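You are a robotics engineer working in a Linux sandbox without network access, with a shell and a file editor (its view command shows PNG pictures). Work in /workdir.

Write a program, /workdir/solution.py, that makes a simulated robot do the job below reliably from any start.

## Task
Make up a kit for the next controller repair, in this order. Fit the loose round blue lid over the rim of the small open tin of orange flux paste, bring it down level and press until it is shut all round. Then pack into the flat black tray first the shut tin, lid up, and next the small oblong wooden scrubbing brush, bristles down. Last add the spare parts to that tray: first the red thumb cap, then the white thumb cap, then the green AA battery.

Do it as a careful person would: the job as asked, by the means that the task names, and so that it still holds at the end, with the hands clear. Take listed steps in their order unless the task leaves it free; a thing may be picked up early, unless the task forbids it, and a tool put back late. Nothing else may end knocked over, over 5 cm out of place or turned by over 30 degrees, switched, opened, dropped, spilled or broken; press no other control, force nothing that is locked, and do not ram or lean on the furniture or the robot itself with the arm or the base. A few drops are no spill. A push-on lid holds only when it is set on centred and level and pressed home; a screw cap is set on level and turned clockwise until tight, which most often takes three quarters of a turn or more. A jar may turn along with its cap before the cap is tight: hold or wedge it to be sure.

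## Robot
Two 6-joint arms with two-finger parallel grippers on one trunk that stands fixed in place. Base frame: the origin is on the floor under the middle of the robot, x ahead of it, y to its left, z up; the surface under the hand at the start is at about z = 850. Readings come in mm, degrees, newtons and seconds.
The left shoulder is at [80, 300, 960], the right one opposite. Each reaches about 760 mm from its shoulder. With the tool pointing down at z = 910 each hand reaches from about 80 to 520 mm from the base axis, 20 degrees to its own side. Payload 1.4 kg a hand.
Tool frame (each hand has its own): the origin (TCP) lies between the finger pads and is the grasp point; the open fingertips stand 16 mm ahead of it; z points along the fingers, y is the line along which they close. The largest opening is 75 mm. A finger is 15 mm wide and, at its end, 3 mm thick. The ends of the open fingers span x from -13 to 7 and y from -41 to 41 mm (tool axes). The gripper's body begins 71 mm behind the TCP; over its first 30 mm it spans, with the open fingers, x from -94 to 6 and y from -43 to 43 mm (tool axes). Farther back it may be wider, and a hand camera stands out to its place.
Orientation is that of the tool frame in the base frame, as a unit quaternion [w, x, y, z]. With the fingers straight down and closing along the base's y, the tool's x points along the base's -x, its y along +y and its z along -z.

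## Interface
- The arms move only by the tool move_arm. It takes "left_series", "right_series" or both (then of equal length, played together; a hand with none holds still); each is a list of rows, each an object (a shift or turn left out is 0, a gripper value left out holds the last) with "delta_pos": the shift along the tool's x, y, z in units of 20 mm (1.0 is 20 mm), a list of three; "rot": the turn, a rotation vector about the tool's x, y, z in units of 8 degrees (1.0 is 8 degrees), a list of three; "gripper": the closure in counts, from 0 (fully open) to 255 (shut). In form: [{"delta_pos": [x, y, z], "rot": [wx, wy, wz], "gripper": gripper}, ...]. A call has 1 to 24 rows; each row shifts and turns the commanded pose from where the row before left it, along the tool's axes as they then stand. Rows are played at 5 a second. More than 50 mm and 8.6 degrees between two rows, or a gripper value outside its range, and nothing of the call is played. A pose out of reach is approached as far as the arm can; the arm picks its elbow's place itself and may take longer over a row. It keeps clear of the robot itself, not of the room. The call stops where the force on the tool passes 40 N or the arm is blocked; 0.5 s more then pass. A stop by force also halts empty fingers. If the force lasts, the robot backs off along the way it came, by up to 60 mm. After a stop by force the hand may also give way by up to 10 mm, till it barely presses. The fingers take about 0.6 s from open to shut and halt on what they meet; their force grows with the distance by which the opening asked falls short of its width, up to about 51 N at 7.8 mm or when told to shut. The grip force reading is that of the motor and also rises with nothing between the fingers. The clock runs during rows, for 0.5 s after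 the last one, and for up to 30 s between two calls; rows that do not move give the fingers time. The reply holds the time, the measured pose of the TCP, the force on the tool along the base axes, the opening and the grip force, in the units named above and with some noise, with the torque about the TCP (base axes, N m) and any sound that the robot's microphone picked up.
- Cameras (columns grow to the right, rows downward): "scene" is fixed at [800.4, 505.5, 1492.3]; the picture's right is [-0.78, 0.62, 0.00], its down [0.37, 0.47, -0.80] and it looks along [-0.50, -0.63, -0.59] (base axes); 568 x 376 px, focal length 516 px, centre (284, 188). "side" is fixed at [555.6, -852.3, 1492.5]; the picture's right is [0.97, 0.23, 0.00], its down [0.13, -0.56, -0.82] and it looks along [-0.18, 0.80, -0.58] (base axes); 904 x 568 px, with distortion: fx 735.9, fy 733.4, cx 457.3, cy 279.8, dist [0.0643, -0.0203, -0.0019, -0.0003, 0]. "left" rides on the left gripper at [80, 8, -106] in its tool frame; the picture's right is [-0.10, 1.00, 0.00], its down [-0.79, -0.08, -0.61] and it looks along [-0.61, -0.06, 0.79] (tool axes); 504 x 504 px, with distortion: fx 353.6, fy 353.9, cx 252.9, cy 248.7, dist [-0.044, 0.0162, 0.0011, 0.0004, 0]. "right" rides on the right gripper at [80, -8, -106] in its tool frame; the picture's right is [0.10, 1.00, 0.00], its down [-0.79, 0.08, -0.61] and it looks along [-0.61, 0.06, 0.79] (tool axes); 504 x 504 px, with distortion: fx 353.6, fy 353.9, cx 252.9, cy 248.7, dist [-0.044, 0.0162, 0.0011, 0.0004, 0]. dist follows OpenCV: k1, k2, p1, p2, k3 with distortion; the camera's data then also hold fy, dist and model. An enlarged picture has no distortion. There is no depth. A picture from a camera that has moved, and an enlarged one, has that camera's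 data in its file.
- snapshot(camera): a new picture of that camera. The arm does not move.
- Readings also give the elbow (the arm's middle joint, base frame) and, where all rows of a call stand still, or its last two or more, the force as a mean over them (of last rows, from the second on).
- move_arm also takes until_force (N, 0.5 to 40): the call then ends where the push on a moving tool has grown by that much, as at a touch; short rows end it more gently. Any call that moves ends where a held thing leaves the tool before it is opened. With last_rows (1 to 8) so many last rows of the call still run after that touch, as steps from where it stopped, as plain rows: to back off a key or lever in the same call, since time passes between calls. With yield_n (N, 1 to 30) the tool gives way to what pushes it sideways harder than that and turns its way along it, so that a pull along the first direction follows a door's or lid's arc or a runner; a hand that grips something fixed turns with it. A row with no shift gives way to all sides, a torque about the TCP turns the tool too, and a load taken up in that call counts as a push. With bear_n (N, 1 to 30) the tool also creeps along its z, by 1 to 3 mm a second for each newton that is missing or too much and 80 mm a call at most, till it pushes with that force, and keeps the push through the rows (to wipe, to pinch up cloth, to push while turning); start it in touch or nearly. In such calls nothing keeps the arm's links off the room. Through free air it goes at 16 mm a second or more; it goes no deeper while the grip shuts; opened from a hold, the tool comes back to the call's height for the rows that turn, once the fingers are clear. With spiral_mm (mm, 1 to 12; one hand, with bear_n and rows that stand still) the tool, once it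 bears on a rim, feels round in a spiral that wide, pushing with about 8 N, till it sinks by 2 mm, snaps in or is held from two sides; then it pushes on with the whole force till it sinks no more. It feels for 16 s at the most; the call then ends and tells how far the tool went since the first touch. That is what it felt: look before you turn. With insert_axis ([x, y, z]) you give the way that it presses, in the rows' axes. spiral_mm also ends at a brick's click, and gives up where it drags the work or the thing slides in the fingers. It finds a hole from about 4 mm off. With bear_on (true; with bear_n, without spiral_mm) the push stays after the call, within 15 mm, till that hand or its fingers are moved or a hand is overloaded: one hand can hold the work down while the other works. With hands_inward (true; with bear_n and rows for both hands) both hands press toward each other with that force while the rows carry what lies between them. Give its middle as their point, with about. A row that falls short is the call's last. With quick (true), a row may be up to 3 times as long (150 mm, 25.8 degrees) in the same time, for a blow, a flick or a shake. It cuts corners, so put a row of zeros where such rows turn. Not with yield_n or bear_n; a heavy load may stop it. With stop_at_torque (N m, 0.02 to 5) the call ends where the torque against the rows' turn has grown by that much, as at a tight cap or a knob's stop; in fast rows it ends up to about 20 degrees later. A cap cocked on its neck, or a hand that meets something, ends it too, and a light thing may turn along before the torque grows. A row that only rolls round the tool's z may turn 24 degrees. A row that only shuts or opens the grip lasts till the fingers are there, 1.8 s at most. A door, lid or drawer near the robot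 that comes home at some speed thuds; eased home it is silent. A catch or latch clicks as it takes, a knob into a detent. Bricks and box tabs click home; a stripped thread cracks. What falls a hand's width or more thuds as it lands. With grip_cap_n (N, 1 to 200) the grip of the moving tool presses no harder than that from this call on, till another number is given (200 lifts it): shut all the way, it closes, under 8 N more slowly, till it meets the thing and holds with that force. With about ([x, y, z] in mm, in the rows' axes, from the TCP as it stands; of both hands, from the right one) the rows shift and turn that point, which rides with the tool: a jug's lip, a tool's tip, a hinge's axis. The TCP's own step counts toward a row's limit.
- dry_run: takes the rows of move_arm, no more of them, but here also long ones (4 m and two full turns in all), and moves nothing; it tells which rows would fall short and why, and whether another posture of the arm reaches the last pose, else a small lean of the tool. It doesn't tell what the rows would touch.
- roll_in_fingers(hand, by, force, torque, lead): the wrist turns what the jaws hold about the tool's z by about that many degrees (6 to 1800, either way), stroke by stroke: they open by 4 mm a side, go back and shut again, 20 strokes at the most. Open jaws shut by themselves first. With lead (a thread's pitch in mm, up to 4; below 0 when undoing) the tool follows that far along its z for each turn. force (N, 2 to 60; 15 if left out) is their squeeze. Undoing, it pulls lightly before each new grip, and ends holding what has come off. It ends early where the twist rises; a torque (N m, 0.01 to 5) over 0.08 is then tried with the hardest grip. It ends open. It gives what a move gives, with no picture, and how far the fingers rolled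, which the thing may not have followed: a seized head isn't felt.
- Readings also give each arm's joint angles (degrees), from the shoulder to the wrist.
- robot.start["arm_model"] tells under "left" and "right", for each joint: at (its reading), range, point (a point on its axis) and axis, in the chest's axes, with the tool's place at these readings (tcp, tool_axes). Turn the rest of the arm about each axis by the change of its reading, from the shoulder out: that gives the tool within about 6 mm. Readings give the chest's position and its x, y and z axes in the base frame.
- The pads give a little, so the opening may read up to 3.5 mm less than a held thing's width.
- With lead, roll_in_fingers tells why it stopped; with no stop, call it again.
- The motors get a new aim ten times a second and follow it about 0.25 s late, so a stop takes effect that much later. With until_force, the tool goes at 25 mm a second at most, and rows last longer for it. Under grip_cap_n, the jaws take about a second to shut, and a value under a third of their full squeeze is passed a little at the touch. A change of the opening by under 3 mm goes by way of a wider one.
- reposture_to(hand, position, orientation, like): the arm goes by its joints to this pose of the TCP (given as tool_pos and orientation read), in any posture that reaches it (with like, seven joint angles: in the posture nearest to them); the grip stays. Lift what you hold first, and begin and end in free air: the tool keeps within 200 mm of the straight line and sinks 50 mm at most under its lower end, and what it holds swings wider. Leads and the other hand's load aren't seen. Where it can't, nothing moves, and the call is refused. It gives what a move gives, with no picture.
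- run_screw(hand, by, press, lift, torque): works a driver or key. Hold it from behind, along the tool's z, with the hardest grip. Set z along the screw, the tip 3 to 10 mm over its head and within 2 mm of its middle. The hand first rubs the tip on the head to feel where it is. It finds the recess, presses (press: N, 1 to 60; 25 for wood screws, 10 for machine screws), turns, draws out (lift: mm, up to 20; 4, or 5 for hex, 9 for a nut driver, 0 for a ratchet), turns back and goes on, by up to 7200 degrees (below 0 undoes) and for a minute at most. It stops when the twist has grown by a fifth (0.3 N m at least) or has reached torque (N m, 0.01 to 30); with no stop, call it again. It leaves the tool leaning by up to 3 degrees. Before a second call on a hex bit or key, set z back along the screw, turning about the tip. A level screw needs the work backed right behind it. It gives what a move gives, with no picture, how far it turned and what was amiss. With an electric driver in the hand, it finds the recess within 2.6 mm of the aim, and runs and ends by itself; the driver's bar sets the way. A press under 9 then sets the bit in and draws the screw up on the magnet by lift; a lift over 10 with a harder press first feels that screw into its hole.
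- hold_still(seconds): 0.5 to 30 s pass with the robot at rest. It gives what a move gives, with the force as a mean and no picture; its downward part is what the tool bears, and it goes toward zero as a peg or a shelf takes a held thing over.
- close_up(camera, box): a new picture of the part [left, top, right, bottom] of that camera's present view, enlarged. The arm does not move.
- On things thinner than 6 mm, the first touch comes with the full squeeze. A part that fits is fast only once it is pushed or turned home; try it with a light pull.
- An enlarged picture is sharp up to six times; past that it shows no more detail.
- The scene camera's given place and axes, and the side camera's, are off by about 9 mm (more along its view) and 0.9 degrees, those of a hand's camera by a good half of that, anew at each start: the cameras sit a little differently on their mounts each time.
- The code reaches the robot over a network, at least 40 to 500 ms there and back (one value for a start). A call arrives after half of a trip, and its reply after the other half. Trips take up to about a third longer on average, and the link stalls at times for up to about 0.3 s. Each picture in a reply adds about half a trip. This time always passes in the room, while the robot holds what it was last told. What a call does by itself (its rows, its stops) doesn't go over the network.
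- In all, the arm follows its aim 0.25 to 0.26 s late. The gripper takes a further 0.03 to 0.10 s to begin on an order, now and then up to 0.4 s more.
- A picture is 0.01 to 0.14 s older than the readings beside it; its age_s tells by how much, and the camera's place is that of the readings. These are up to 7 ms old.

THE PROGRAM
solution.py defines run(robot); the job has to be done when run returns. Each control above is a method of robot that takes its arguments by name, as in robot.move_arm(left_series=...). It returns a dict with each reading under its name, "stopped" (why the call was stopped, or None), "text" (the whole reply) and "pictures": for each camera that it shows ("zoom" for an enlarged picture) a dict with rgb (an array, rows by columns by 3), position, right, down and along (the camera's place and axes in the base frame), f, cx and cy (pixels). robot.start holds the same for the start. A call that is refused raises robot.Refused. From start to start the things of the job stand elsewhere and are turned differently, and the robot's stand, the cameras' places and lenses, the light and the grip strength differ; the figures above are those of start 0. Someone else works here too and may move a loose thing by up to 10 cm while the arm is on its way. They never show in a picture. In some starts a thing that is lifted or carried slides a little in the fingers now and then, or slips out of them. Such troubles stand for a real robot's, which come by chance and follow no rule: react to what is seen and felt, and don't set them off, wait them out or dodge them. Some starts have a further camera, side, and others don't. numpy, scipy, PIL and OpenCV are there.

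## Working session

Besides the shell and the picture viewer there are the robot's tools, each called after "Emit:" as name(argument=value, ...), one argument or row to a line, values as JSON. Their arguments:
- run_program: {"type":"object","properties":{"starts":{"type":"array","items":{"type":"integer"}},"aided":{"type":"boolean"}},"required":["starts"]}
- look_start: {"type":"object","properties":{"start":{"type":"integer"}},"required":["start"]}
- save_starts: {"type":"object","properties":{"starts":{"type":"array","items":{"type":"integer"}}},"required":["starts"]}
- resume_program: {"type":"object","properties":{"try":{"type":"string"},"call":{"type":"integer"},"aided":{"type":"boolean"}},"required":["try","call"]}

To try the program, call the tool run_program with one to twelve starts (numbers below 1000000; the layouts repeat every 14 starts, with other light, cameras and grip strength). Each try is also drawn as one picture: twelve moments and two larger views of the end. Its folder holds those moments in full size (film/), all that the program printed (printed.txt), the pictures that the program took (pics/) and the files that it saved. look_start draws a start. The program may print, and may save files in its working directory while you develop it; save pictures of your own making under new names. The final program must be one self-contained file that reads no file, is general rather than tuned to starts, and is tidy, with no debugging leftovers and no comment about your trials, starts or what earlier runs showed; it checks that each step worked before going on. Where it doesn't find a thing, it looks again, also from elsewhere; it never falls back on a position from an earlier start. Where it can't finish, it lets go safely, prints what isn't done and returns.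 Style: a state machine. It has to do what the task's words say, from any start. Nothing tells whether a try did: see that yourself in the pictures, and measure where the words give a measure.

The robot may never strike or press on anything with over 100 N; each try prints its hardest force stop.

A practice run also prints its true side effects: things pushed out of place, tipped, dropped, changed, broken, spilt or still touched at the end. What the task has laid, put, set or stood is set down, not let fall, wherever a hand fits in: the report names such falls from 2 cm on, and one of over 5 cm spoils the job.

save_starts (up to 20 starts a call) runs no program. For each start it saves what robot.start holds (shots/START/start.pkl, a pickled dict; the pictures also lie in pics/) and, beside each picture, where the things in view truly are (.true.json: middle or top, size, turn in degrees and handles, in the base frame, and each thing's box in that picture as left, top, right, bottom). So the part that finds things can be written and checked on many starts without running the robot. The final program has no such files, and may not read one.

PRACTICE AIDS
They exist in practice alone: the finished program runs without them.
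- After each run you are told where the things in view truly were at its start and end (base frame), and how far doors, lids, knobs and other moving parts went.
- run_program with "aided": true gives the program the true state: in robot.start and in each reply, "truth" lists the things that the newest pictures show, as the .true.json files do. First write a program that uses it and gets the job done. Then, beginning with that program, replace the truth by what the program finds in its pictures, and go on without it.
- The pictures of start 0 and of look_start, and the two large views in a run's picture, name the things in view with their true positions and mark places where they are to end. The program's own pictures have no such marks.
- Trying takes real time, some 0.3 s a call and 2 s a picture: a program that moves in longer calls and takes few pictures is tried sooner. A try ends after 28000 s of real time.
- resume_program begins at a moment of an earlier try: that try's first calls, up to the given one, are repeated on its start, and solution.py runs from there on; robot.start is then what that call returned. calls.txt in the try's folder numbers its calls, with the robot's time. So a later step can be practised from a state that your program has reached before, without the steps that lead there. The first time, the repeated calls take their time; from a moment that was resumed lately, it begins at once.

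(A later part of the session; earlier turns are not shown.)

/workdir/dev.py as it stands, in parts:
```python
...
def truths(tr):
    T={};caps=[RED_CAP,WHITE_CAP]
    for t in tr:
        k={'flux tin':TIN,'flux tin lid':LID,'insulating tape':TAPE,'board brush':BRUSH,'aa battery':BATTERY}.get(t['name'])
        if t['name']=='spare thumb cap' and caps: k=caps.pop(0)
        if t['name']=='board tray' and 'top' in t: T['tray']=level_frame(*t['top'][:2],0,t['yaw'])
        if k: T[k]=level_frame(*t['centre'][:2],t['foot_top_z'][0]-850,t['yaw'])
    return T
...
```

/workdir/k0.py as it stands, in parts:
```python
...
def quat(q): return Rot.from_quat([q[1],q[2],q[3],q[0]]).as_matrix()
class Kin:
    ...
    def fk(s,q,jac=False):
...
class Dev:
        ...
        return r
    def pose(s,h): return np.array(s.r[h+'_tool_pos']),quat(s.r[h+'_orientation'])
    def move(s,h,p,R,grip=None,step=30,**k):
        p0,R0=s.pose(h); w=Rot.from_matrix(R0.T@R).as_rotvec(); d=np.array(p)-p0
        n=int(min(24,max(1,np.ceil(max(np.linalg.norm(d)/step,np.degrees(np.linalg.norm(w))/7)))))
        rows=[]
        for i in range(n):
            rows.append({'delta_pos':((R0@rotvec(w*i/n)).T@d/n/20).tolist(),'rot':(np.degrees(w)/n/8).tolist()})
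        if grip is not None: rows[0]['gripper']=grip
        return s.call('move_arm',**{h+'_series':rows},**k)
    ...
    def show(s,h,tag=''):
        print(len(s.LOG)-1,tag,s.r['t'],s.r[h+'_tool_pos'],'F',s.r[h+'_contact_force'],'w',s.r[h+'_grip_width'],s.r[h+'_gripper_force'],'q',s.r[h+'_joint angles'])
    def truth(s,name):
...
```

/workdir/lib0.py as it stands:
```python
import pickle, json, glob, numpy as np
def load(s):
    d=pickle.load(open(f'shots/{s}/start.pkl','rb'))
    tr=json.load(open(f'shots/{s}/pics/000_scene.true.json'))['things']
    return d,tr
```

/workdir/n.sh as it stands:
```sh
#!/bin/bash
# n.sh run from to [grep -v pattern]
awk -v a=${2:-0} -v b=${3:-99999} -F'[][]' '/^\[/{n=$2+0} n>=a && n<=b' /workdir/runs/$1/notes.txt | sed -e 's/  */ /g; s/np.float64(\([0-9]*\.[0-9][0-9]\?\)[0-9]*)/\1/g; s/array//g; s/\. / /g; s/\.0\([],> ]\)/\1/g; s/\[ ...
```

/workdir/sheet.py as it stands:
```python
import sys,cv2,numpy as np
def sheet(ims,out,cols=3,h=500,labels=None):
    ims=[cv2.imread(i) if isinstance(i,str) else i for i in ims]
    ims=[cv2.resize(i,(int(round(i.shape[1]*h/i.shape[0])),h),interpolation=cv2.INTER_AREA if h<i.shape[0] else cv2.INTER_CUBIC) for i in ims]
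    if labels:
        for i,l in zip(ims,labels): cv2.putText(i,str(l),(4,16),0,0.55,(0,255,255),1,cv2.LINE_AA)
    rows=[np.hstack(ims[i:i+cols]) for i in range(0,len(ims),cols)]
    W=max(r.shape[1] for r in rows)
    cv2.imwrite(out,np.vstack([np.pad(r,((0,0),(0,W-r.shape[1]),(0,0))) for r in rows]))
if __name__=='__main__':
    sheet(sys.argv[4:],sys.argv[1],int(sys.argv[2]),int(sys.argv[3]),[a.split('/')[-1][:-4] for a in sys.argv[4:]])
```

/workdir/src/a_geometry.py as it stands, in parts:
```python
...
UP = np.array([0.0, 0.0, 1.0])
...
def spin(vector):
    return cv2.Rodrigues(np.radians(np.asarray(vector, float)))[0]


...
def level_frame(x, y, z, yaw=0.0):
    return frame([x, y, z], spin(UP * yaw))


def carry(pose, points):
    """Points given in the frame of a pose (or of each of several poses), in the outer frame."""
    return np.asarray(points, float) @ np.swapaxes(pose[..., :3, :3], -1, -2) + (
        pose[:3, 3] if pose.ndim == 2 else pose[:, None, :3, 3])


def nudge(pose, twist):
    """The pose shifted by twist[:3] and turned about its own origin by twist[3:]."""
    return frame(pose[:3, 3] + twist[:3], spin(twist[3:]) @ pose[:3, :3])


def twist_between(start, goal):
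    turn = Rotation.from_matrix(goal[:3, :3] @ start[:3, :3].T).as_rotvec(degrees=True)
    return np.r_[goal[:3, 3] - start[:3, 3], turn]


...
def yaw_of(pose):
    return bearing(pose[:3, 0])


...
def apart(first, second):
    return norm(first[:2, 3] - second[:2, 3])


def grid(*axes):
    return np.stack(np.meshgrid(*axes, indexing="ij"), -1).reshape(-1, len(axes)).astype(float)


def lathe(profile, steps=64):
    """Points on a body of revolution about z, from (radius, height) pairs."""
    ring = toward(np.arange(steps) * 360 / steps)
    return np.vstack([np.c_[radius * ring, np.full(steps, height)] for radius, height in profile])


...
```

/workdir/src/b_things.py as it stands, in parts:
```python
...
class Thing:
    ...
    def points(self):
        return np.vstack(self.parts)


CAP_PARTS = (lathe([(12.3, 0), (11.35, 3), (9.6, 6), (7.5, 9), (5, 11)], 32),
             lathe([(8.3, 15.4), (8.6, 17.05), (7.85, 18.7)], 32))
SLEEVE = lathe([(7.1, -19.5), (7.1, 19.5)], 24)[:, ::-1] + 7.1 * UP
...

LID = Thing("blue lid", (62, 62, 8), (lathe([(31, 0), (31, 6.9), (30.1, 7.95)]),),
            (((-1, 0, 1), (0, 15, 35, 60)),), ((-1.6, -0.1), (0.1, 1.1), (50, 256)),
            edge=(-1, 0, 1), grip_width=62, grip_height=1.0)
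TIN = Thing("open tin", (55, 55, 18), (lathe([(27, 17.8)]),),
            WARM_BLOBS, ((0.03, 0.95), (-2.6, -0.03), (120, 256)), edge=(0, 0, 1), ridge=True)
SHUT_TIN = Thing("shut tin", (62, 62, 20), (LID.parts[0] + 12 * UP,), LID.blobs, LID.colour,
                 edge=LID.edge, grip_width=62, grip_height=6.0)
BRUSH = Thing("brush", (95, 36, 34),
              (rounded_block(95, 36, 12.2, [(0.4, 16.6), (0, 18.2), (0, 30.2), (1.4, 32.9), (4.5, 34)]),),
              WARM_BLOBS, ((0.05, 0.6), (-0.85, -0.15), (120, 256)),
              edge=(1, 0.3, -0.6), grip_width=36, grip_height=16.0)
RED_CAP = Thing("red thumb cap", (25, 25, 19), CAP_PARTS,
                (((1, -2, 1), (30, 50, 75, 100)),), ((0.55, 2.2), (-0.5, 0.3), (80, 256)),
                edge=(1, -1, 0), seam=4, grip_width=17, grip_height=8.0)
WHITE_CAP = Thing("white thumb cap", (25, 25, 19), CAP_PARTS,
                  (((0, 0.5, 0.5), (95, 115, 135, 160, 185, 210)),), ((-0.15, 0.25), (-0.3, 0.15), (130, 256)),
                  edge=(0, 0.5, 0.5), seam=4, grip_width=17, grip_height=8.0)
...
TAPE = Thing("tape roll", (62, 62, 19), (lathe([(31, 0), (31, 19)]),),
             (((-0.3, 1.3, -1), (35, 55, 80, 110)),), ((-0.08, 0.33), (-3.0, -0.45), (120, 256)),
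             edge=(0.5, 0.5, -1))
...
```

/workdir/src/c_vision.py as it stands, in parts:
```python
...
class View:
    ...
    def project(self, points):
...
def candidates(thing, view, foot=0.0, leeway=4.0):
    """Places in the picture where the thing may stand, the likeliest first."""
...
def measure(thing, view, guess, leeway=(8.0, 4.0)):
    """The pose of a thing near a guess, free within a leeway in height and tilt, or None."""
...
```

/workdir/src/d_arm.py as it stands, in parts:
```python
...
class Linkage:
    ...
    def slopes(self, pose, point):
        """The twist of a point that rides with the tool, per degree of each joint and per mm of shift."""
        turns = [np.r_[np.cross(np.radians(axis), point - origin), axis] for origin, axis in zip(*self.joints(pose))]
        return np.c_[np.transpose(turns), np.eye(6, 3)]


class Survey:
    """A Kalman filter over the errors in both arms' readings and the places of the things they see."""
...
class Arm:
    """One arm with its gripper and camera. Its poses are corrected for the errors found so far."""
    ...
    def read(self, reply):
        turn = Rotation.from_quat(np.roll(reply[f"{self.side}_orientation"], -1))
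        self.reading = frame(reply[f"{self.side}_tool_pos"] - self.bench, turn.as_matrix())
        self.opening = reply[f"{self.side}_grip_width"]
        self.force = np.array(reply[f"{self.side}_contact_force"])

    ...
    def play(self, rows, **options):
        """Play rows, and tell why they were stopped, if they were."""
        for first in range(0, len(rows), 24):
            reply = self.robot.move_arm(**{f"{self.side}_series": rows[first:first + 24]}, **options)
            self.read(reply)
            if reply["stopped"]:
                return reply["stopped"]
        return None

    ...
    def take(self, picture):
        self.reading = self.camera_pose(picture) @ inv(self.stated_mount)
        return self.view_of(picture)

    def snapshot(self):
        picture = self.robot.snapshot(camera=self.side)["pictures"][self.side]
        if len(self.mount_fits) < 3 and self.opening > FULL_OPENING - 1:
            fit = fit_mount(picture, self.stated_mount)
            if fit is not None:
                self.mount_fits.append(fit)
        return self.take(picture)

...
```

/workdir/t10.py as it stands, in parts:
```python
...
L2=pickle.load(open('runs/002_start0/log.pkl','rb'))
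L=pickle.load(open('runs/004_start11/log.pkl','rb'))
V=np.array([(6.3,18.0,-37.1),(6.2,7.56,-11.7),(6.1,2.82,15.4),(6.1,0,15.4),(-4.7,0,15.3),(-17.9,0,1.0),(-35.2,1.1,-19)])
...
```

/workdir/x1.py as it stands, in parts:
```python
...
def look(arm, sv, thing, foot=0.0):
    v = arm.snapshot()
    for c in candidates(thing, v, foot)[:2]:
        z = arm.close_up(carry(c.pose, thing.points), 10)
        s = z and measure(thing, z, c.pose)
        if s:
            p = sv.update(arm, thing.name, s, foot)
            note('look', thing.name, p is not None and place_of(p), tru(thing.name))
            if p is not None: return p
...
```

View /workdir/v/a.png

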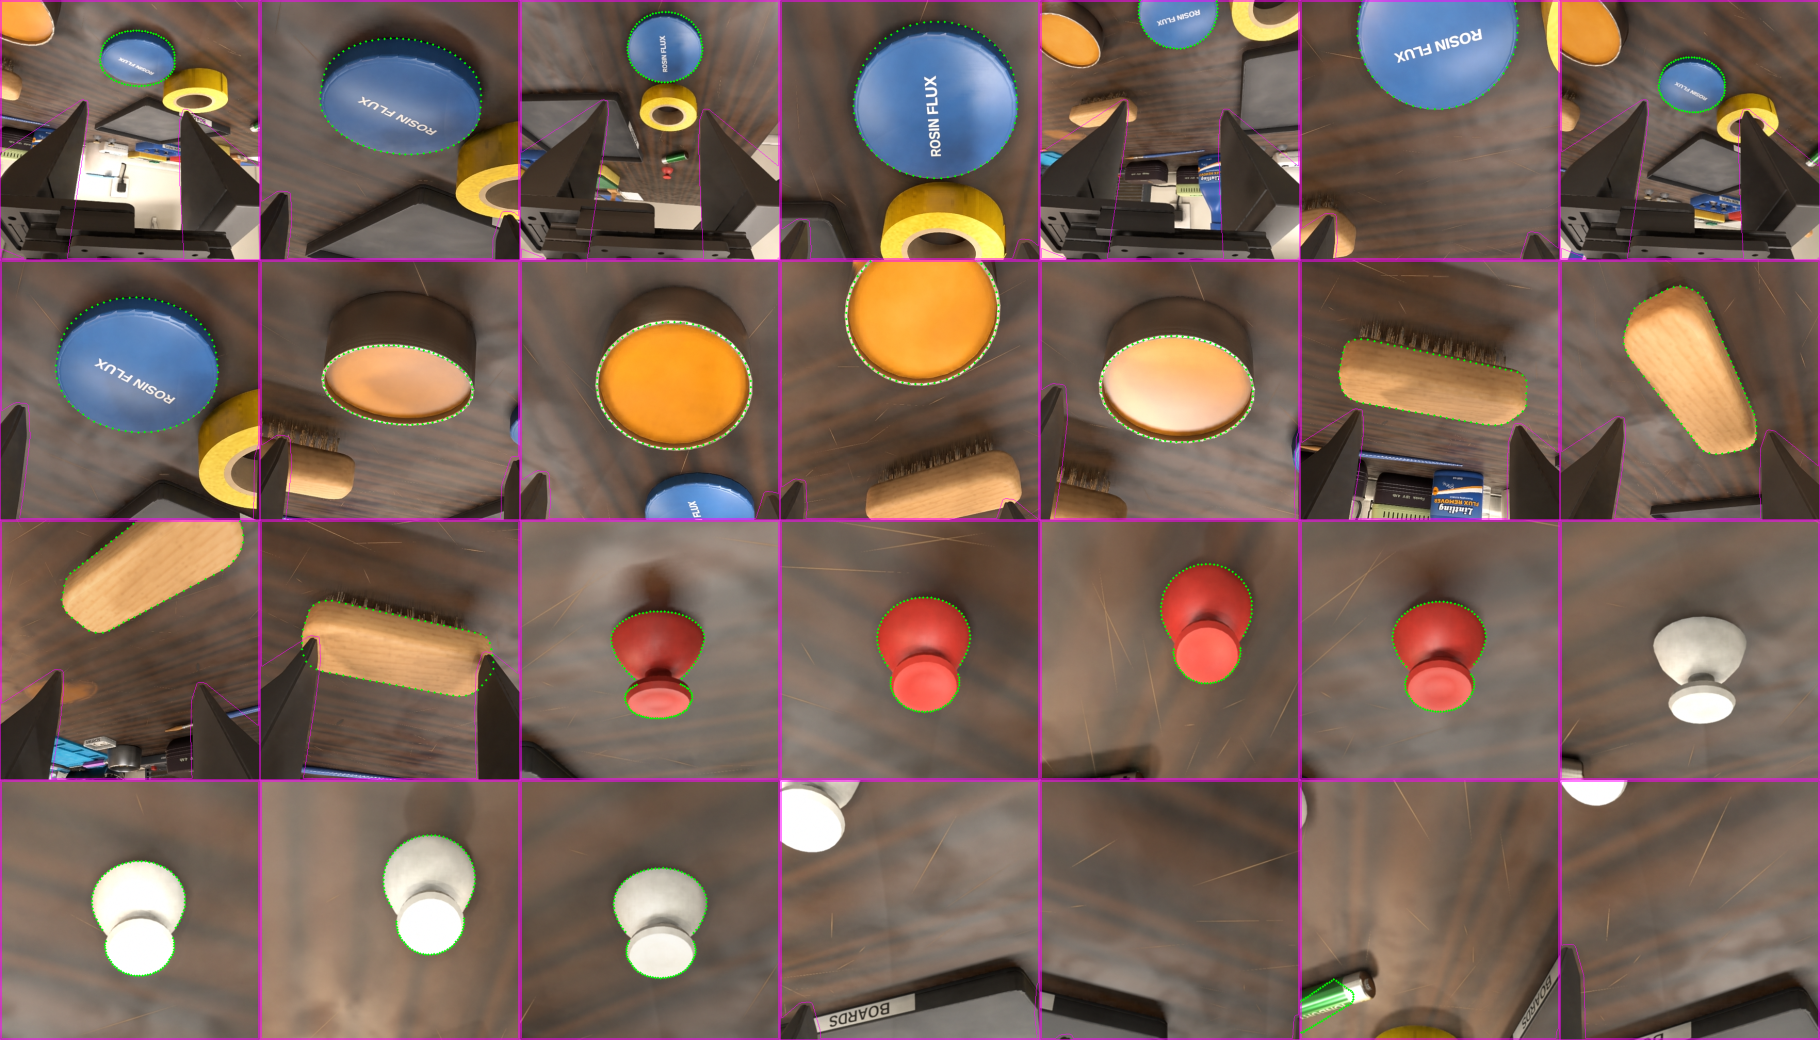

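```bash
cd /workdir; ls runs/006_start0/pics | grep png | tr '\n' ' '; python3 -c "
import pickle
st,L=pickle.load(open('runs/006_start0/log.pkl','rb'))
print([i+1 for i,(n,k,r) in enumerate(L) if r['pictures']])"
```

```text
000_left.png 000_right.png 000_scene.png 000_side.png 003_right.png 004_zoom.png 007_right.png 008_zoom.png 010_right.png 011_zoom.png 012_right.png 013_zoom.png 016_right.png 017_zoom.png 019_right.png 020_zoom.png 023_right.png 024_zoom.png 034_zoom.png 036_zoom.png 043_zoom.png 046_zoom.png 050_zoom.png 052_zoom.png 054_zoom.png 061_zoom.png 063_zoom.png 066_zoom.png 068_zoom.png 070_zoom.png 072_zoom.png 075_zoom.png 077_zoom.png 079_zoom.png 081_zoom.png 084_zoom.png 086_zoom.png 088_zoom.png 091_zoom.png 095_right.png 096_zoom.png 101_left.png 102_zoom.png 104_left.png 105_zoom.png 109_left.png 110_zoom.png 119_zoom.png 121_zoom.png 124_zoom.png 131_left.png 135_left.png 136_zoom.png 138_left.png 139_zoom.png 142_left.png 143_zoom.png 150_zoom.png 152_zoom.png 155_zoom.png 162_left.png 166_left.png 167_zoom.png 169_left.png 170_zoom.png 172_left.png 173_zoom.png 179_zoom.png 181_zoom.png 185_zoom.png 190_left.png [3, 4, 6, 7, 9, 10, 11, 12, 14, 15, 17, 18, 21, 22, 30, 32, 38, 41, 44, 46, 48, 54, 56, 58, 60, 62, 64, 66, 68, 70, 72, 74, 76, 78, 80, 84, 85, 89, 90, 92, 93, 96, 97, 104, 106, 109, 115, 118, 119, 121, 122, 125, 126, 131, 133, 136, 142, 145, 146, 148, 149, 151, 152, 157, 159, 162, 167]
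```

```bash
cd /workdir && cat >> dev.py <<'EOF'
def loadrun(run):
    st,L=pickle.load(open(f'/workdir/runs/{run}/log.pkl','rb'))
    F=sorted((f for f in glob.glob(f'/workdir/runs/{run}/pics/*.png') if not os.path.basename(f).startswith('000_')),key=lambda f:int(os.path.basename(f).split('_')[0]))
    F=iter(F)
    for n,k,r in L:
        if isinstance(r,dict):
            for c,p in r['pictures'].items(): p['file']=next(F); p['rgb']=cv2.imread(p['file'])[...,::-1].copy()
    return st,L
EOF
cat > pv.py <<'EOF'
# pv.py cols h run:call,call-call run:...
from dev import *
ims=[];lab=[]
for a in sys.argv[3:]:
    run,cs=a.split(':'); st,L=loadrun(run)
    for c in cs.split(','):
        lo,hi=(c.split('-')*2)[:2]
        for i in range(int(lo),min(int(hi),len(L))+1):
            for n,p in L[i-1][2]['pictures'].items(): ims.append(p['rgb'][...,::-1].copy()); lab.append(f"{run.split('start')[1]}:{i}")
sheet(ims,'v/a.png',int(sys.argv[1]),int(sys.argv[2]),lab)
EOF
python3 pv.py 5 330 006_start0:30,38,44,48,64,85,106,131,159 006_start3:38,49,51,85,93,98
```

```text
(no output)
```

View /workdir/v/a.png

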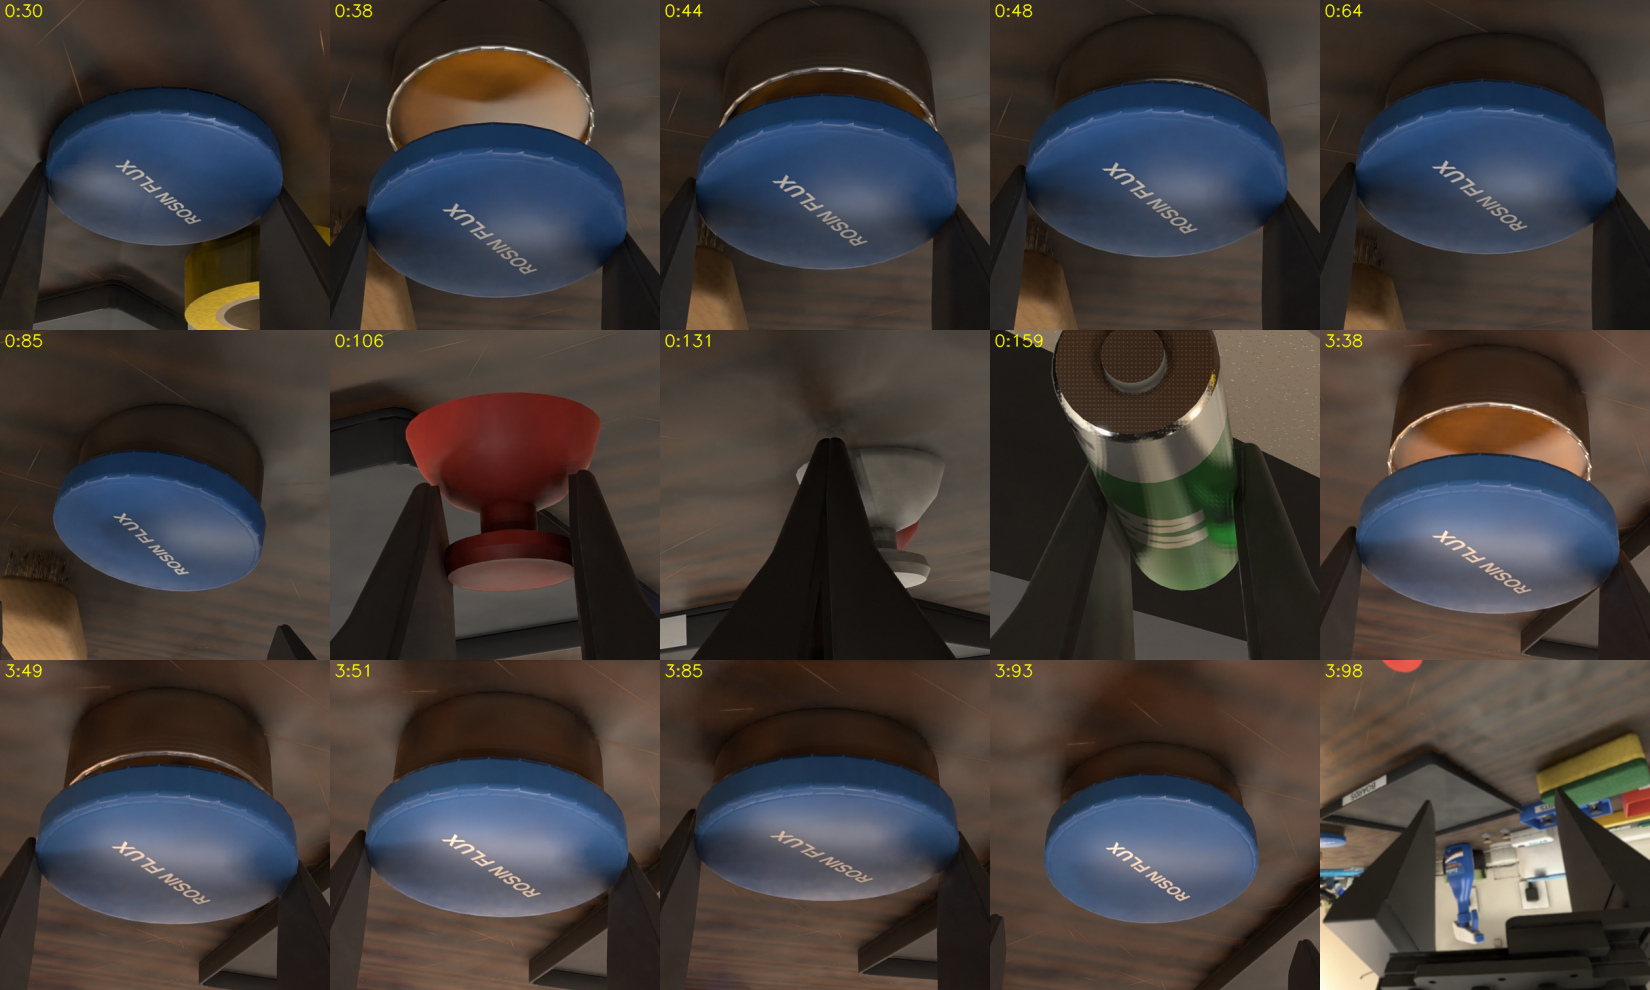

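```bash
cd /workdir && cat > e3.py <<'EOF'
from dev import *
from k0 import Kin,quat
import matplotlib; matplotlib.use('Agg'); import matplotlib.pyplot as plt
fig,ax=plt.subplots(3,6,figsize=(19,9))
for row,(run,h) in enumerate((('006_start0','right'),('006_start3','right'),('006_start0','left'))):
    st,L=pickle.load(open(f'runs/{run}/log.pkl','rb')); K=Kin(st,h)
    def ik(p,R,q):
        for i in range(8):
            p0,R0,J,_,_=K.fk(q,True); e=np.r_[p-p0,Rotation.from_matrix(R@R0.T).as_rotvec()]; q=q+np.degrees(np.linalg.solve(J,e))
        return q
    p=np.array(st[h+'_tool_pos']); R=quat(st[h+'_orientation']); qp=np.delete(st[h+'_joint angles'],2); D=[]
    for n,k,r in L:
        if h+'_series' in k:
            for w in k[h+'_series']:
                p=p+R@np.array(w.get('delta_pos',[0,0,0]))*20; R=R@spin(np.array(w.get('rot',[0,0,0]))*8)
            q=np.delete(r[h+'_joint angles'],2); qc=ik(p,R,q); D.append(np.r_[q-qp,qc-q,r[h+'_contact_force'][2]]); qp=q
    D=np.array(D); D=D[D[:,12]<4.5]
    for j in range(6):
        ax[row,j].scatter(np.arcsinh(D[:,j]/.2),D[:,6+j],c=np.arange(len(D)),s=14); ax[row,j].set_ylim(-1.6,1.6); ax[row,j].grid(); ax[row,j].set_title(f'{run} {h} J{j+1}')
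plt.tight_layout(); plt.savefig('v/a.png',dpi=85)
EOF
python3 e3.py; ./n.sh 006_start3 0 19 'move|mount'
```

```text
[4] survey open tin new [0 0 -1.6 -1.9 -1] chi 1.95 sd [0.4 0.1 0.4 0.3 0.3 0.1] mis 0.04
[4] look open tin [515.6 -180.7 0 0.7] <tin@4 [512 -178 859] yaw 131 tilt 0 z [850 868]>
[7] survey open tin [-2.5 4.7 0.9 0.7 0.6] chi 8.11 sd [0.2 0.2 0.3 0.3 0.3 0.1] mis 0.00
[7] look open tin [514.7 -180.7 0 4.2] <tin@7 [512 -178 859] yaw 131 tilt 0 z [850 868]>
[10] survey blue lid new [0 0 4 -0.2 -0.1] chi 12.67 sd [0.2 0.1 0.3 0.4 0.4 0.1] mis 0.00
[10] look blue lid [428.4 -159.4 0 0.2] <lid@10 [420 -160 854] yaw -90 tilt 0 z [850 858]>
[12] survey tape roll new [0 0 -1.8 -0.2 0.3] chi 2.72 sd [0.1 0.2 0.2 0.3 0.3 0.1] mis 0.04
[12] look tape roll [423.4 -91.4 0 -0.1] <tape@12 [420 -90 859] yaw -90 tilt 0 z [850 869]>
[15] survey blue lid [0.1 -0.5 2.5 0.1 0.1] chi 6.28 sd [0.1 0.2 0.3 0.3 0.3 0.1] mis 0.00
[15] look blue lid [428.1 -160.3 0 -0] <lid@15 [420 -160 854] yaw -90 tilt 0 z [850 858]>
[18] survey blue lid [-0.6 0.2 0.9 0.4 0.2] chi 1.48 sd [0.1 0.2 0.3 0.3 0.3 0.1] mis 0.00
[18] look blue lid [428.3 -160 0 0] <lid@18 [420 -160 854] yaw -90 tilt 0 z [850 858]>Traceback (most recent call last):
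  File "/workdir/e3.py", line 3, in <module>
    import matplotlib; matplotlib.use('Agg'); import matplotlib.pyplot as plt
    ^^^^^^^^^^^^^^^^^
ModuleNotFoundError: No module named 'matplotlib'
```

View /workdir/v/a.png

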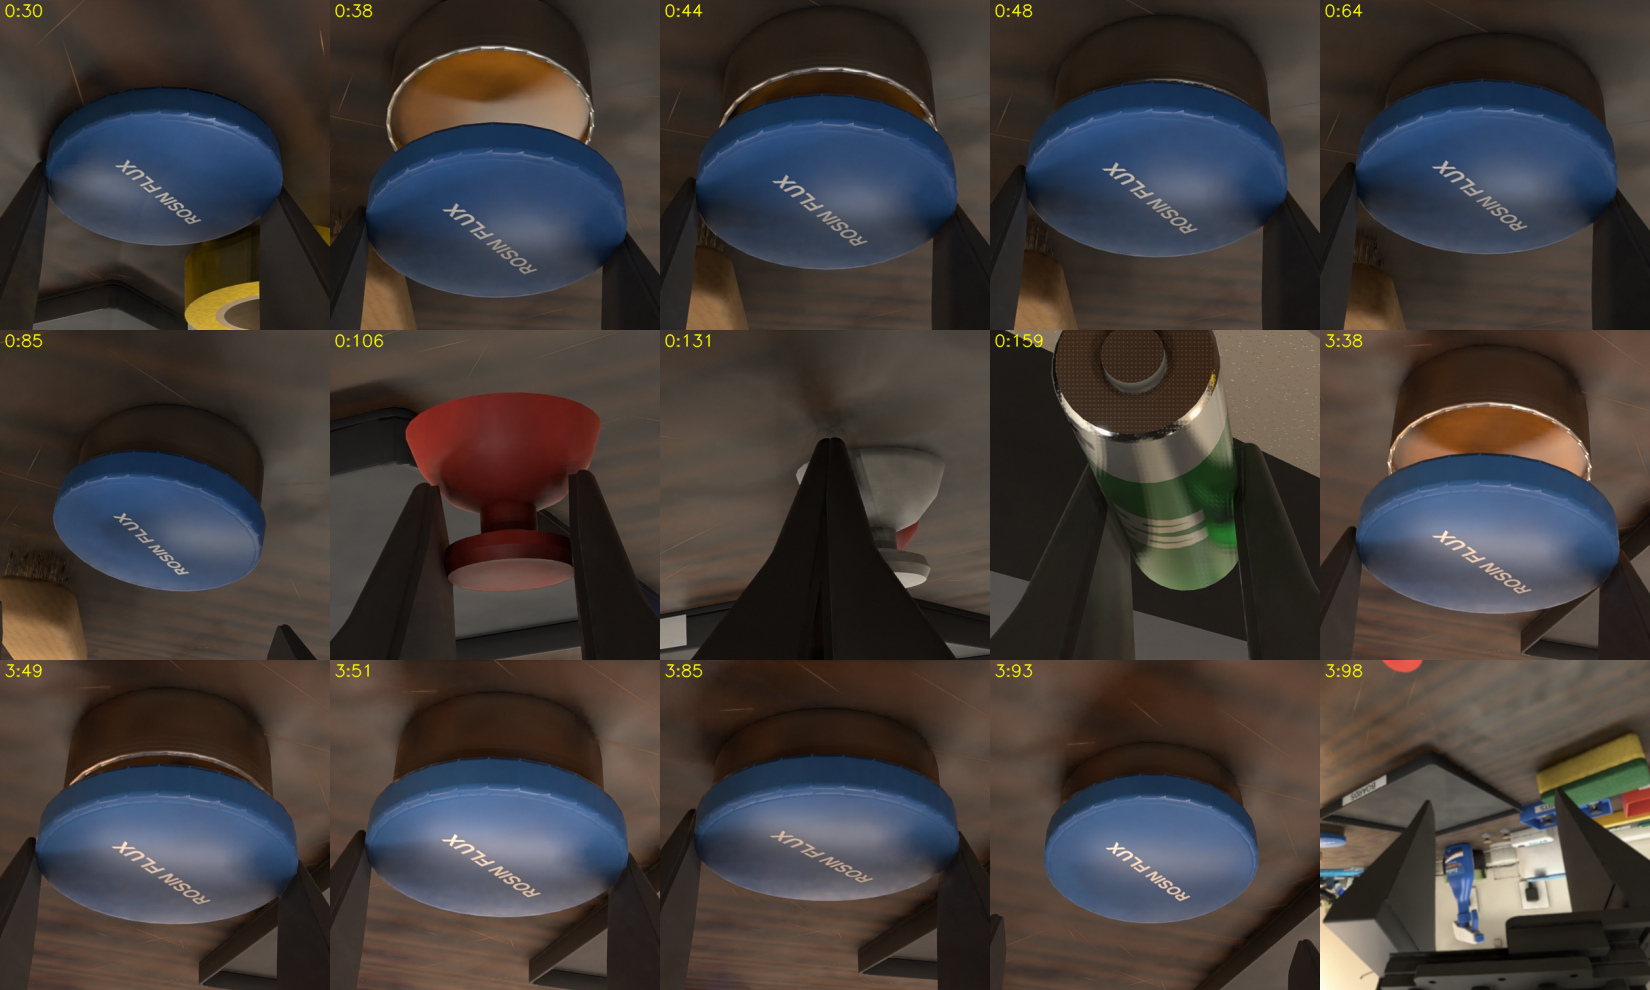

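```bash
cd /workdir && cat >> dev.py <<'EOF'
def scatter(x,y,xl,yl,title='',n=300):
    im=np.full((n,n,3),255,np.uint8); f=lambda a,b:(int((a-xl[0])/(xl[1]-xl[0])*n),int(n-(b-yl[0])/(yl[1]-yl[0])*n))
    for g in np.arange(-3,3.1,.5): cv2.line(im,f(xl[0],g),f(xl[1],g),(120,)*3 if g==0 else (220,)*3)
    cv2.line(im,f(0,yl[0]),f(0,yl[1]),(120,)*3); cv2.rectangle(im,(0,0),(n-1,n-1),(0,0,0))
    for i,(a,b) in enumerate(zip(x,y)): cv2.circle(im,f(a,b),2,(int(255-255*i/len(x)),0,int(255*i/len(x))),-1)
    cv2.putText(im,title,(4,14),0,.45,(0,0,0),1,cv2.LINE_AA); return im
EOF
sed -i -e '/matplotlib/d' -e 's/^fig,ax=.*/ims=[]/' -e "s/^        ax\[row,j\].*/        ims.append(scatter(np.arcsinh(D[:,j]\/.2),D[:,6+j],(-7,7),(-1.6,1.6),f'{run} {h} J{j+1}'))/" -e "s/^plt.tight.*/sheet(ims,'v\/b.png',6,280)/" e3.py && python3 e3.py && ls -la v/b.png
```

```text
-rw-r--r-- 1 agent agent 186207 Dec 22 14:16 v/b.png
```

View /workdir/v/b.png

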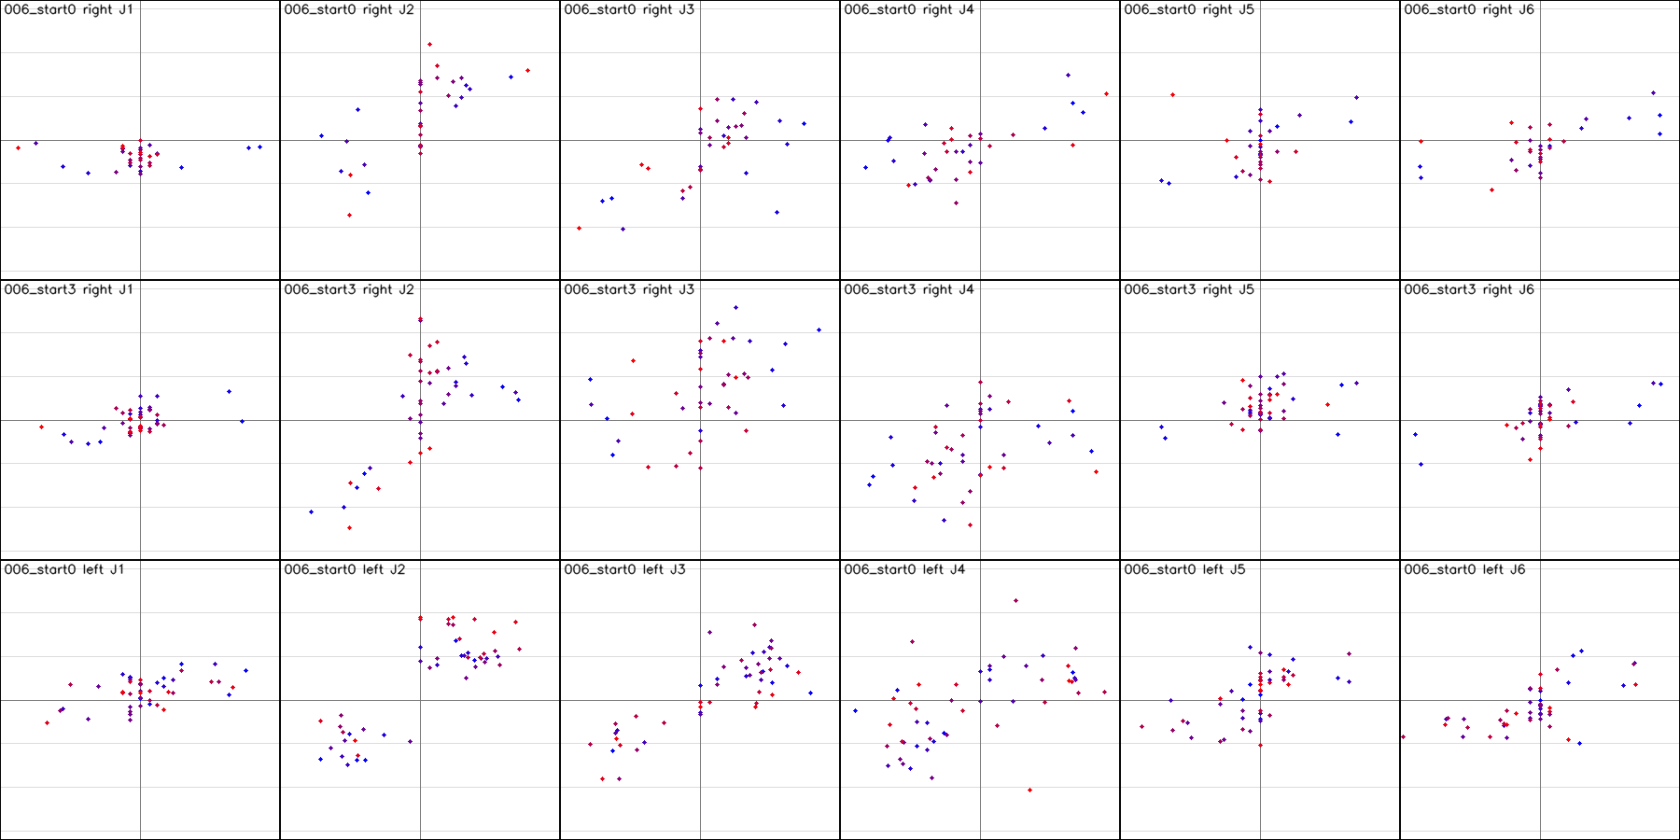

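```bash
cd /workdir && cat > e4.py <<'EOF'
from dev import *
from scipy.optimize import least_squares
TH=[LID,TIN,TAPE,BRUSH,RED_CAP,WHITE_CAP]
O=[];G={}
for run in ('004_start7','004_start11','006_start0','006_start3')+tuple(sys.argv[1:]):
    if run<'005':
        L=pickle.load(open(f'runs/{run}/log.pkl','rb')); st=L[0][2]; L=L[1:]
    else: st,L=loadrun(run)
    class R: start=st
    sv=Survey(); A={h:Arm(R,h,sv) for h in('left','right')}; wide=None
    for n,k,r in L:
        if n=='move_arm':
            for a in A.values(): a.read(r)
            wide=None
        elif k.get('camera') in A:
            a=A[k['camera']]
            if n=='snapshot':
                R.snapshot=lambda camera:r
                import io,contextlib
                with contextlib.redirect_stdout(io.StringIO()): wide=a.snapshot()
            elif wide is not None and a.opening>74:
                v=a.take(r['pictures']['zoom']); T=truths(r['truth'])
                for th in TH:
                    if th not in T or T[th][2,3]>.5: continue
                    for c in candidates(th,wide)[:1]:
                        if norm(v.project(carry(c.pose,th.points)).mean(0)-v.extent/2)<130:
                            s=measure(th,v,c.pose,(30,15))
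                            if s and s.misfit<.2 and apart(s.pose,T[th])<30: O.append((G.setdefault((run,a.side),len(G)),TH.index(th),a,a.reading.copy(),inv(a.reading)@v.pose,inv(v.pose)@s.pose,T[th],np.sqrt(np.diag(s.spread))[:5]+.3))
def f(x,sep=0):
    R=[]
    for g,t,a,rd,m,p,T,sd in O:
        e=x[6+9*g:15+9*g]; p=p.copy(); p[:3,3]+=x[t]/100*carry(p,TH[t].points.mean(0))
        R.append(twist_between(nudge(rd,a.linkage.slopes(rd,rd[:3,3])@e)@m@p,level_frame(*T[:3,3],yaw_of(rd@m@p)))[:5]/(1 if sep else sd))
    return np.array(R) if sep else np.r_[np.ravel(R),(x[6:].reshape(-1,9)/Survey.ERROR_SPREAD).ravel()*.7]
r=least_squares(f,np.zeros(6+9*len(G)),loss='soft_l1'); sd=np.sqrt(np.diag(inv(r.jac.T@r.jac)))
R=f(r.x,1)
for i,t in enumerate(TH): m=[o[1]==i for o in O]; print(t.name,sum(m),'scale %.2f +- %.2f'%(r.x[i],sd[i]),R[m].mean(0),R[m].std(0))
print(G); print(r.x[6:].reshape(-1,9))
EOF
python3 e4.py; python3 pv.py 3 600 006_start0:38,22,7
```

```text
blue lid 14 scale -2.82 +- 0.32 [ 0.  -0.1  0.2  0.  -0.4] [0.4 0.6 0.5 0.2 0.2]
open tin 10 scale -0.11 +- 0.36 [-0.1  0.5 -0.3  0.2 -0.2] [0.4 1.  0.3 0.1 0.2]
tape roll 2 scale -0.31 +- 0.43 [ 1.3 -0.9 -0.  -0.2  0.1] [0.9 0.4 0.  0.  0.1]
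brush 6 scale -0.35 +- 0.52 [-0.9  0.9 -0.  -0.2  0.2] [0.6 1.  0.7 0.6 0.4]
red thumb cap 8 scale 1.61 +- 0.35 [ 0.1 -0.2  0.1 -0.   0.1] [0.5 0.8 0.2 0.3 0.2]
white thumb cap 10 scale 1.77 +- 0.28 [-0.   0.1 -0.1  0.1  0. ] [0.2 0.7 0.2 0.2 0.4]
{('004_start7', 'right'): 0, ('004_start7', 'left'): 1, ('004_start11', 'right'): 2, ('004_start11', 'left'): 3, ('006_start0', 'right'): 4, ('006_start0', 'left'): 5, ('006_start3', 'right'): 6}
[[  0.4  -0.4   0.5  -2.9  -1.   -1.5 -10.1   0.5  -0.7]
 [  0.1  -0.3   0.8  -0.1  -0.1  -4.    1.5   1.6  -0.5]
 [ -0.3  -0.1   0.   -1.    0.8  -1.   -4.1  -0.5  -1.8]
 [ -0.6   0.1   0.    2.2   2.5  -1.7   6.6  -0.5  -2.7]
 [  0.3  -0.4   0.8   0.1  -1.4   2.3   2.6   0.4  -0.2]
 [ -0.3   0.2   0.2   0.1   2.   -0.8  -0.   -0.7  -0.5]
 [  0.3  -0.1   0.6  -1.    0.2  -5.3  -1.1   0.8   1.1]]
```

View /workdir/v/a.png

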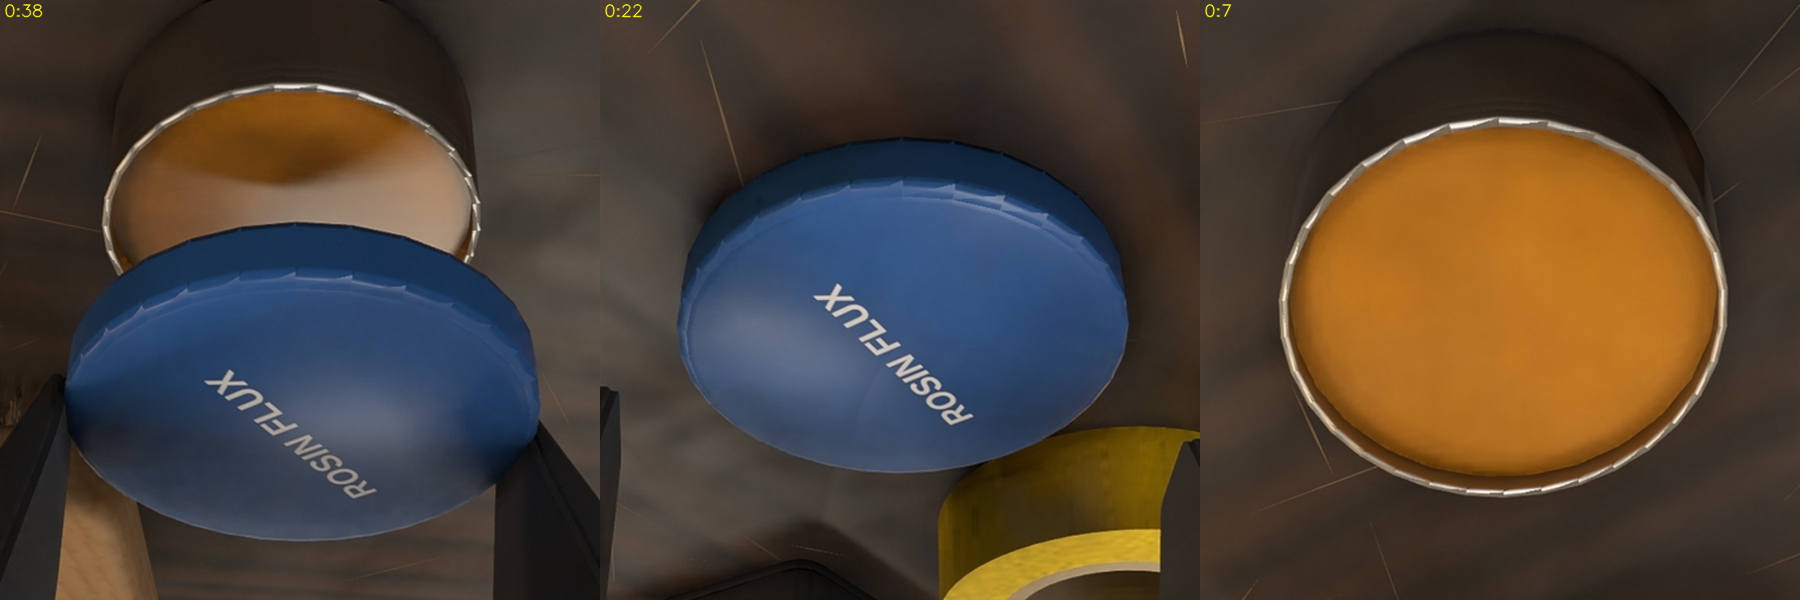

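```bash
cd /workdir && python3 - <<'EOF'
p='/workdir/src/b_things.py'; s=open(p).read()
s=s.replace("[(12.3, 0), (11.35, 3), (9.6, 6), (7.5, 9), (5, 11)]","[(12.5, 0), (11.55, 3.05), (9.75, 6.1), (7.6, 9.15), (5.1, 11.2)]")
s=s.replace("[(8.3, 15.4), (8.6, 17.05), (7.85, 18.7)]","[(8.7, 15.1), (8.75, 17.35), (8, 19)]")
s=s.replace('(62, 62, 8), (lathe([(31, 0), (31, 6.9), (30.1, 7.95)]),)','(61, 61, 8), (lathe([(30.15, 0), (30.15, 6.9), (29.3, 7.95)]),)')
s=s.replace('(62, 62, 20), (LID.parts[0] + 12 * UP,)','(61, 61, 22), (LID.parts[0] + 14 * UP,)').replace("grip_width=62","grip_width=60")
open(p,'w').write(s)
s=open('e4.py').read()
a=s.index("def f(x")
s=s[:a]+'''
def run(SP):
  n=len(SP)
  def f(x,sep=0):
    R=[]
    for (g,t,a,rd,m,p,T,sd),J in zip(O,JJ):
        e=x[6+n*g:6+n+n*g]; p=p.copy(); p[:3,3]+=x[t]/100*carry(p,TH[t].points.mean(0))
        R.append(twist_between(nudge(rd,J@e)@m@p,level_frame(*T[:3,3],yaw_of(rd@m@p)))[:5]/(1 if sep else sd))
    return np.array(R) if sep else np.r_[np.ravel(R),(x[6:].reshape(-1,n)/SP).ravel()*.7]
  r=least_squares(f,np.zeros(6+n*len(G)),loss='soft_l1',max_nfev=15); sd=np.sqrt(np.diag(inv(r.jac.T@r.jac)))
  R=f(r.x,1); print(SP,'cost',r.cost,'evidence',r.cost/.49+.5*np.linalg.slogdet(r.jac.T@r.jac)[1]+len(G)*np.log(SP).sum(),R.std(0).round(2).tolist())
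  for i,t in enumerate(TH): m=[o[1]==i for o in O]; print('  ',t.name,sum(m),'scale %.2f +- %.2f'%(r.x[i],sd[i]),R[m].mean(0),R[m].std(0))
  print(r.x[6:].reshape(-1,n))
JJ=[np.c_[a.linkage.slopes(rd,rd[:3,3])[:,:9],np.vstack([rd[:3,:3],np.zeros((3,3))])] for g,t,a,rd,*_ in O]
run([.6,.7,.8,1.5,1.5,3,4,4,2,.1,.1,.1]); run([.6,.7,.8,1.5,1.5,3,.5,.5,1,4,4,2])
'''
open('e4.py','w').write(s)
EOF
python3 e4.py
```

```text
[0.6, 0.7, 0.8, 1.5, 1.5, 3, 4, 4, 2, 0.1, 0.1, 0.1] cost 90.66912216324565 evidence 276.88859530893967 [0.69, 0.9, 0.59, 0.35, 0.48]
   blue lid 14 scale -0.29 +- 0.33 [ 0.  -0.1  0.3  0.1 -0.6] [0.4 0.7 0.6 0.3 0.3]
   open tin 10 scale -0.33 +- 0.35 [-0.1  0.4 -0.3  0.2 -0.2] [0.5 0.9 0.4 0.2 0.3]
   tape roll 2 scale -0.45 +- 0.44 [ 1.2 -1.  -0.1 -0.3  0.1] [0.9 0.4 0.  0.  0. ]
   brush 6 scale -0.89 +- 0.53 [-1.   0.5 -0.2 -0.3  0. ] [0.8 1.2 0.9 0.5 0.5]
   red thumb cap 5 scale 0.13 +- 0.44 [ 0.1 -0.3  0.2 -0.2  0.3] [0.5 1.  0.2 0.2 0.3]
   white thumb cap 6 scale 0.37 +- 0.35 [-0.   0.2 -0.2  0.1  0.5] [0.4 0.5 0.2 0.3 0.3]
[[ 0.5 -0.7  1.  -2.9 -1.  -1.1 -7.   0.2 -0.8  0.   0.  -0. ]
 [ 0.  -0.3  0.8 -0.1 -0.1 -4.   1.5  1.7 -0.1  0.1 -0.  -0. ]
 [-0.2 -0.   0.2 -1.2  0.8 -0.9 -3.7 -1.  -0.9  0.  -0.  -0. ]
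 [-0.7  0.3  0.1  1.6  2.8 -1.8  3.8 -0.  -0.7 -0.   0.   0. ]
 [ 0.3 -0.4  0.8 -0.  -1.3  2.3  2.3  0.4 -0.1 -0.   0.   0. ]
 [ 0.3 -0.1  0.5 -1.   0.2 -5.2 -1.5  0.7  0.3 -0.   0.   0. ]]
[0.6, 0.7, 0.8, 1.5, 1.5, 3, 0.5, 0.5, 1, 4, 4, 2] cost 100.76222465324997 evidence 307.9094875112661 [0.68, 0.95, 0.59, 0.34, 0.56]
   blue lid 14 scale 0.20 +- 0.67 [ 0.1 -0.1  0.3  0.1 -0.5] [0.3 0.5 0.6 0.3 0.3]
   open tin 10 scale 0.24 +- 0.70 [-0.2  0.6 -0.3  0.2 -0.2] [0.3 1.  0.5 0.2 0.3]
   tape roll 2 scale 0.09 +- 0.68 [ 1.4 -1.1  0.  -0.3  0.1] [0.7 0.7 0.  0.  0.1]
   brush 6 scale -0.07 +- 0.85 [-1.1  0.4 -0.1 -0.2  0.1] [0.7 1.2 0.9 0.4 0.4]
   red thumb cap 5 scale 1.41 +- 1.12 [ 0.2 -0.2  0.2 -0.2  0.5] [0.2 0.2 0.1 0.2 0.4]
   white thumb cap 6 scale 1.41 +- 0.98 [ 0.   0.5 -0.2  0.2  0.8] [0.5 1.  0.2 0.2 0.5]
[[ 0.3 -0.7  0.8 -2.9 -0.7 -2.  -7.6  0.1 -0.1  1.   1.2  0.1]
 [ 0.3 -0.4  1.1 -0.3 -0.1 -3.6  0.9  0.4  0.1  1.  -0.6 -1.9]
 [-0.1 -0.1  0.1 -1.   0.5 -0.4 -3.4 -0.2 -0.6  1.  -1.2  0.2]
 [-0.8  0.2 -0.1  1.5  3.1 -2.6  0.8 -0.1 -0.2  0.5  2.1  0.8]
 [ 0.  -0.3  0.4  0.3 -1.1  1.7  1.3  0.4 -0.   0.6  1.2  1. ]
 [ 0.4 -0.5  0.8 -0.8  0.3 -5.4 -0.5  0.   0.5 -0.8  0.1  0.8]]
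```

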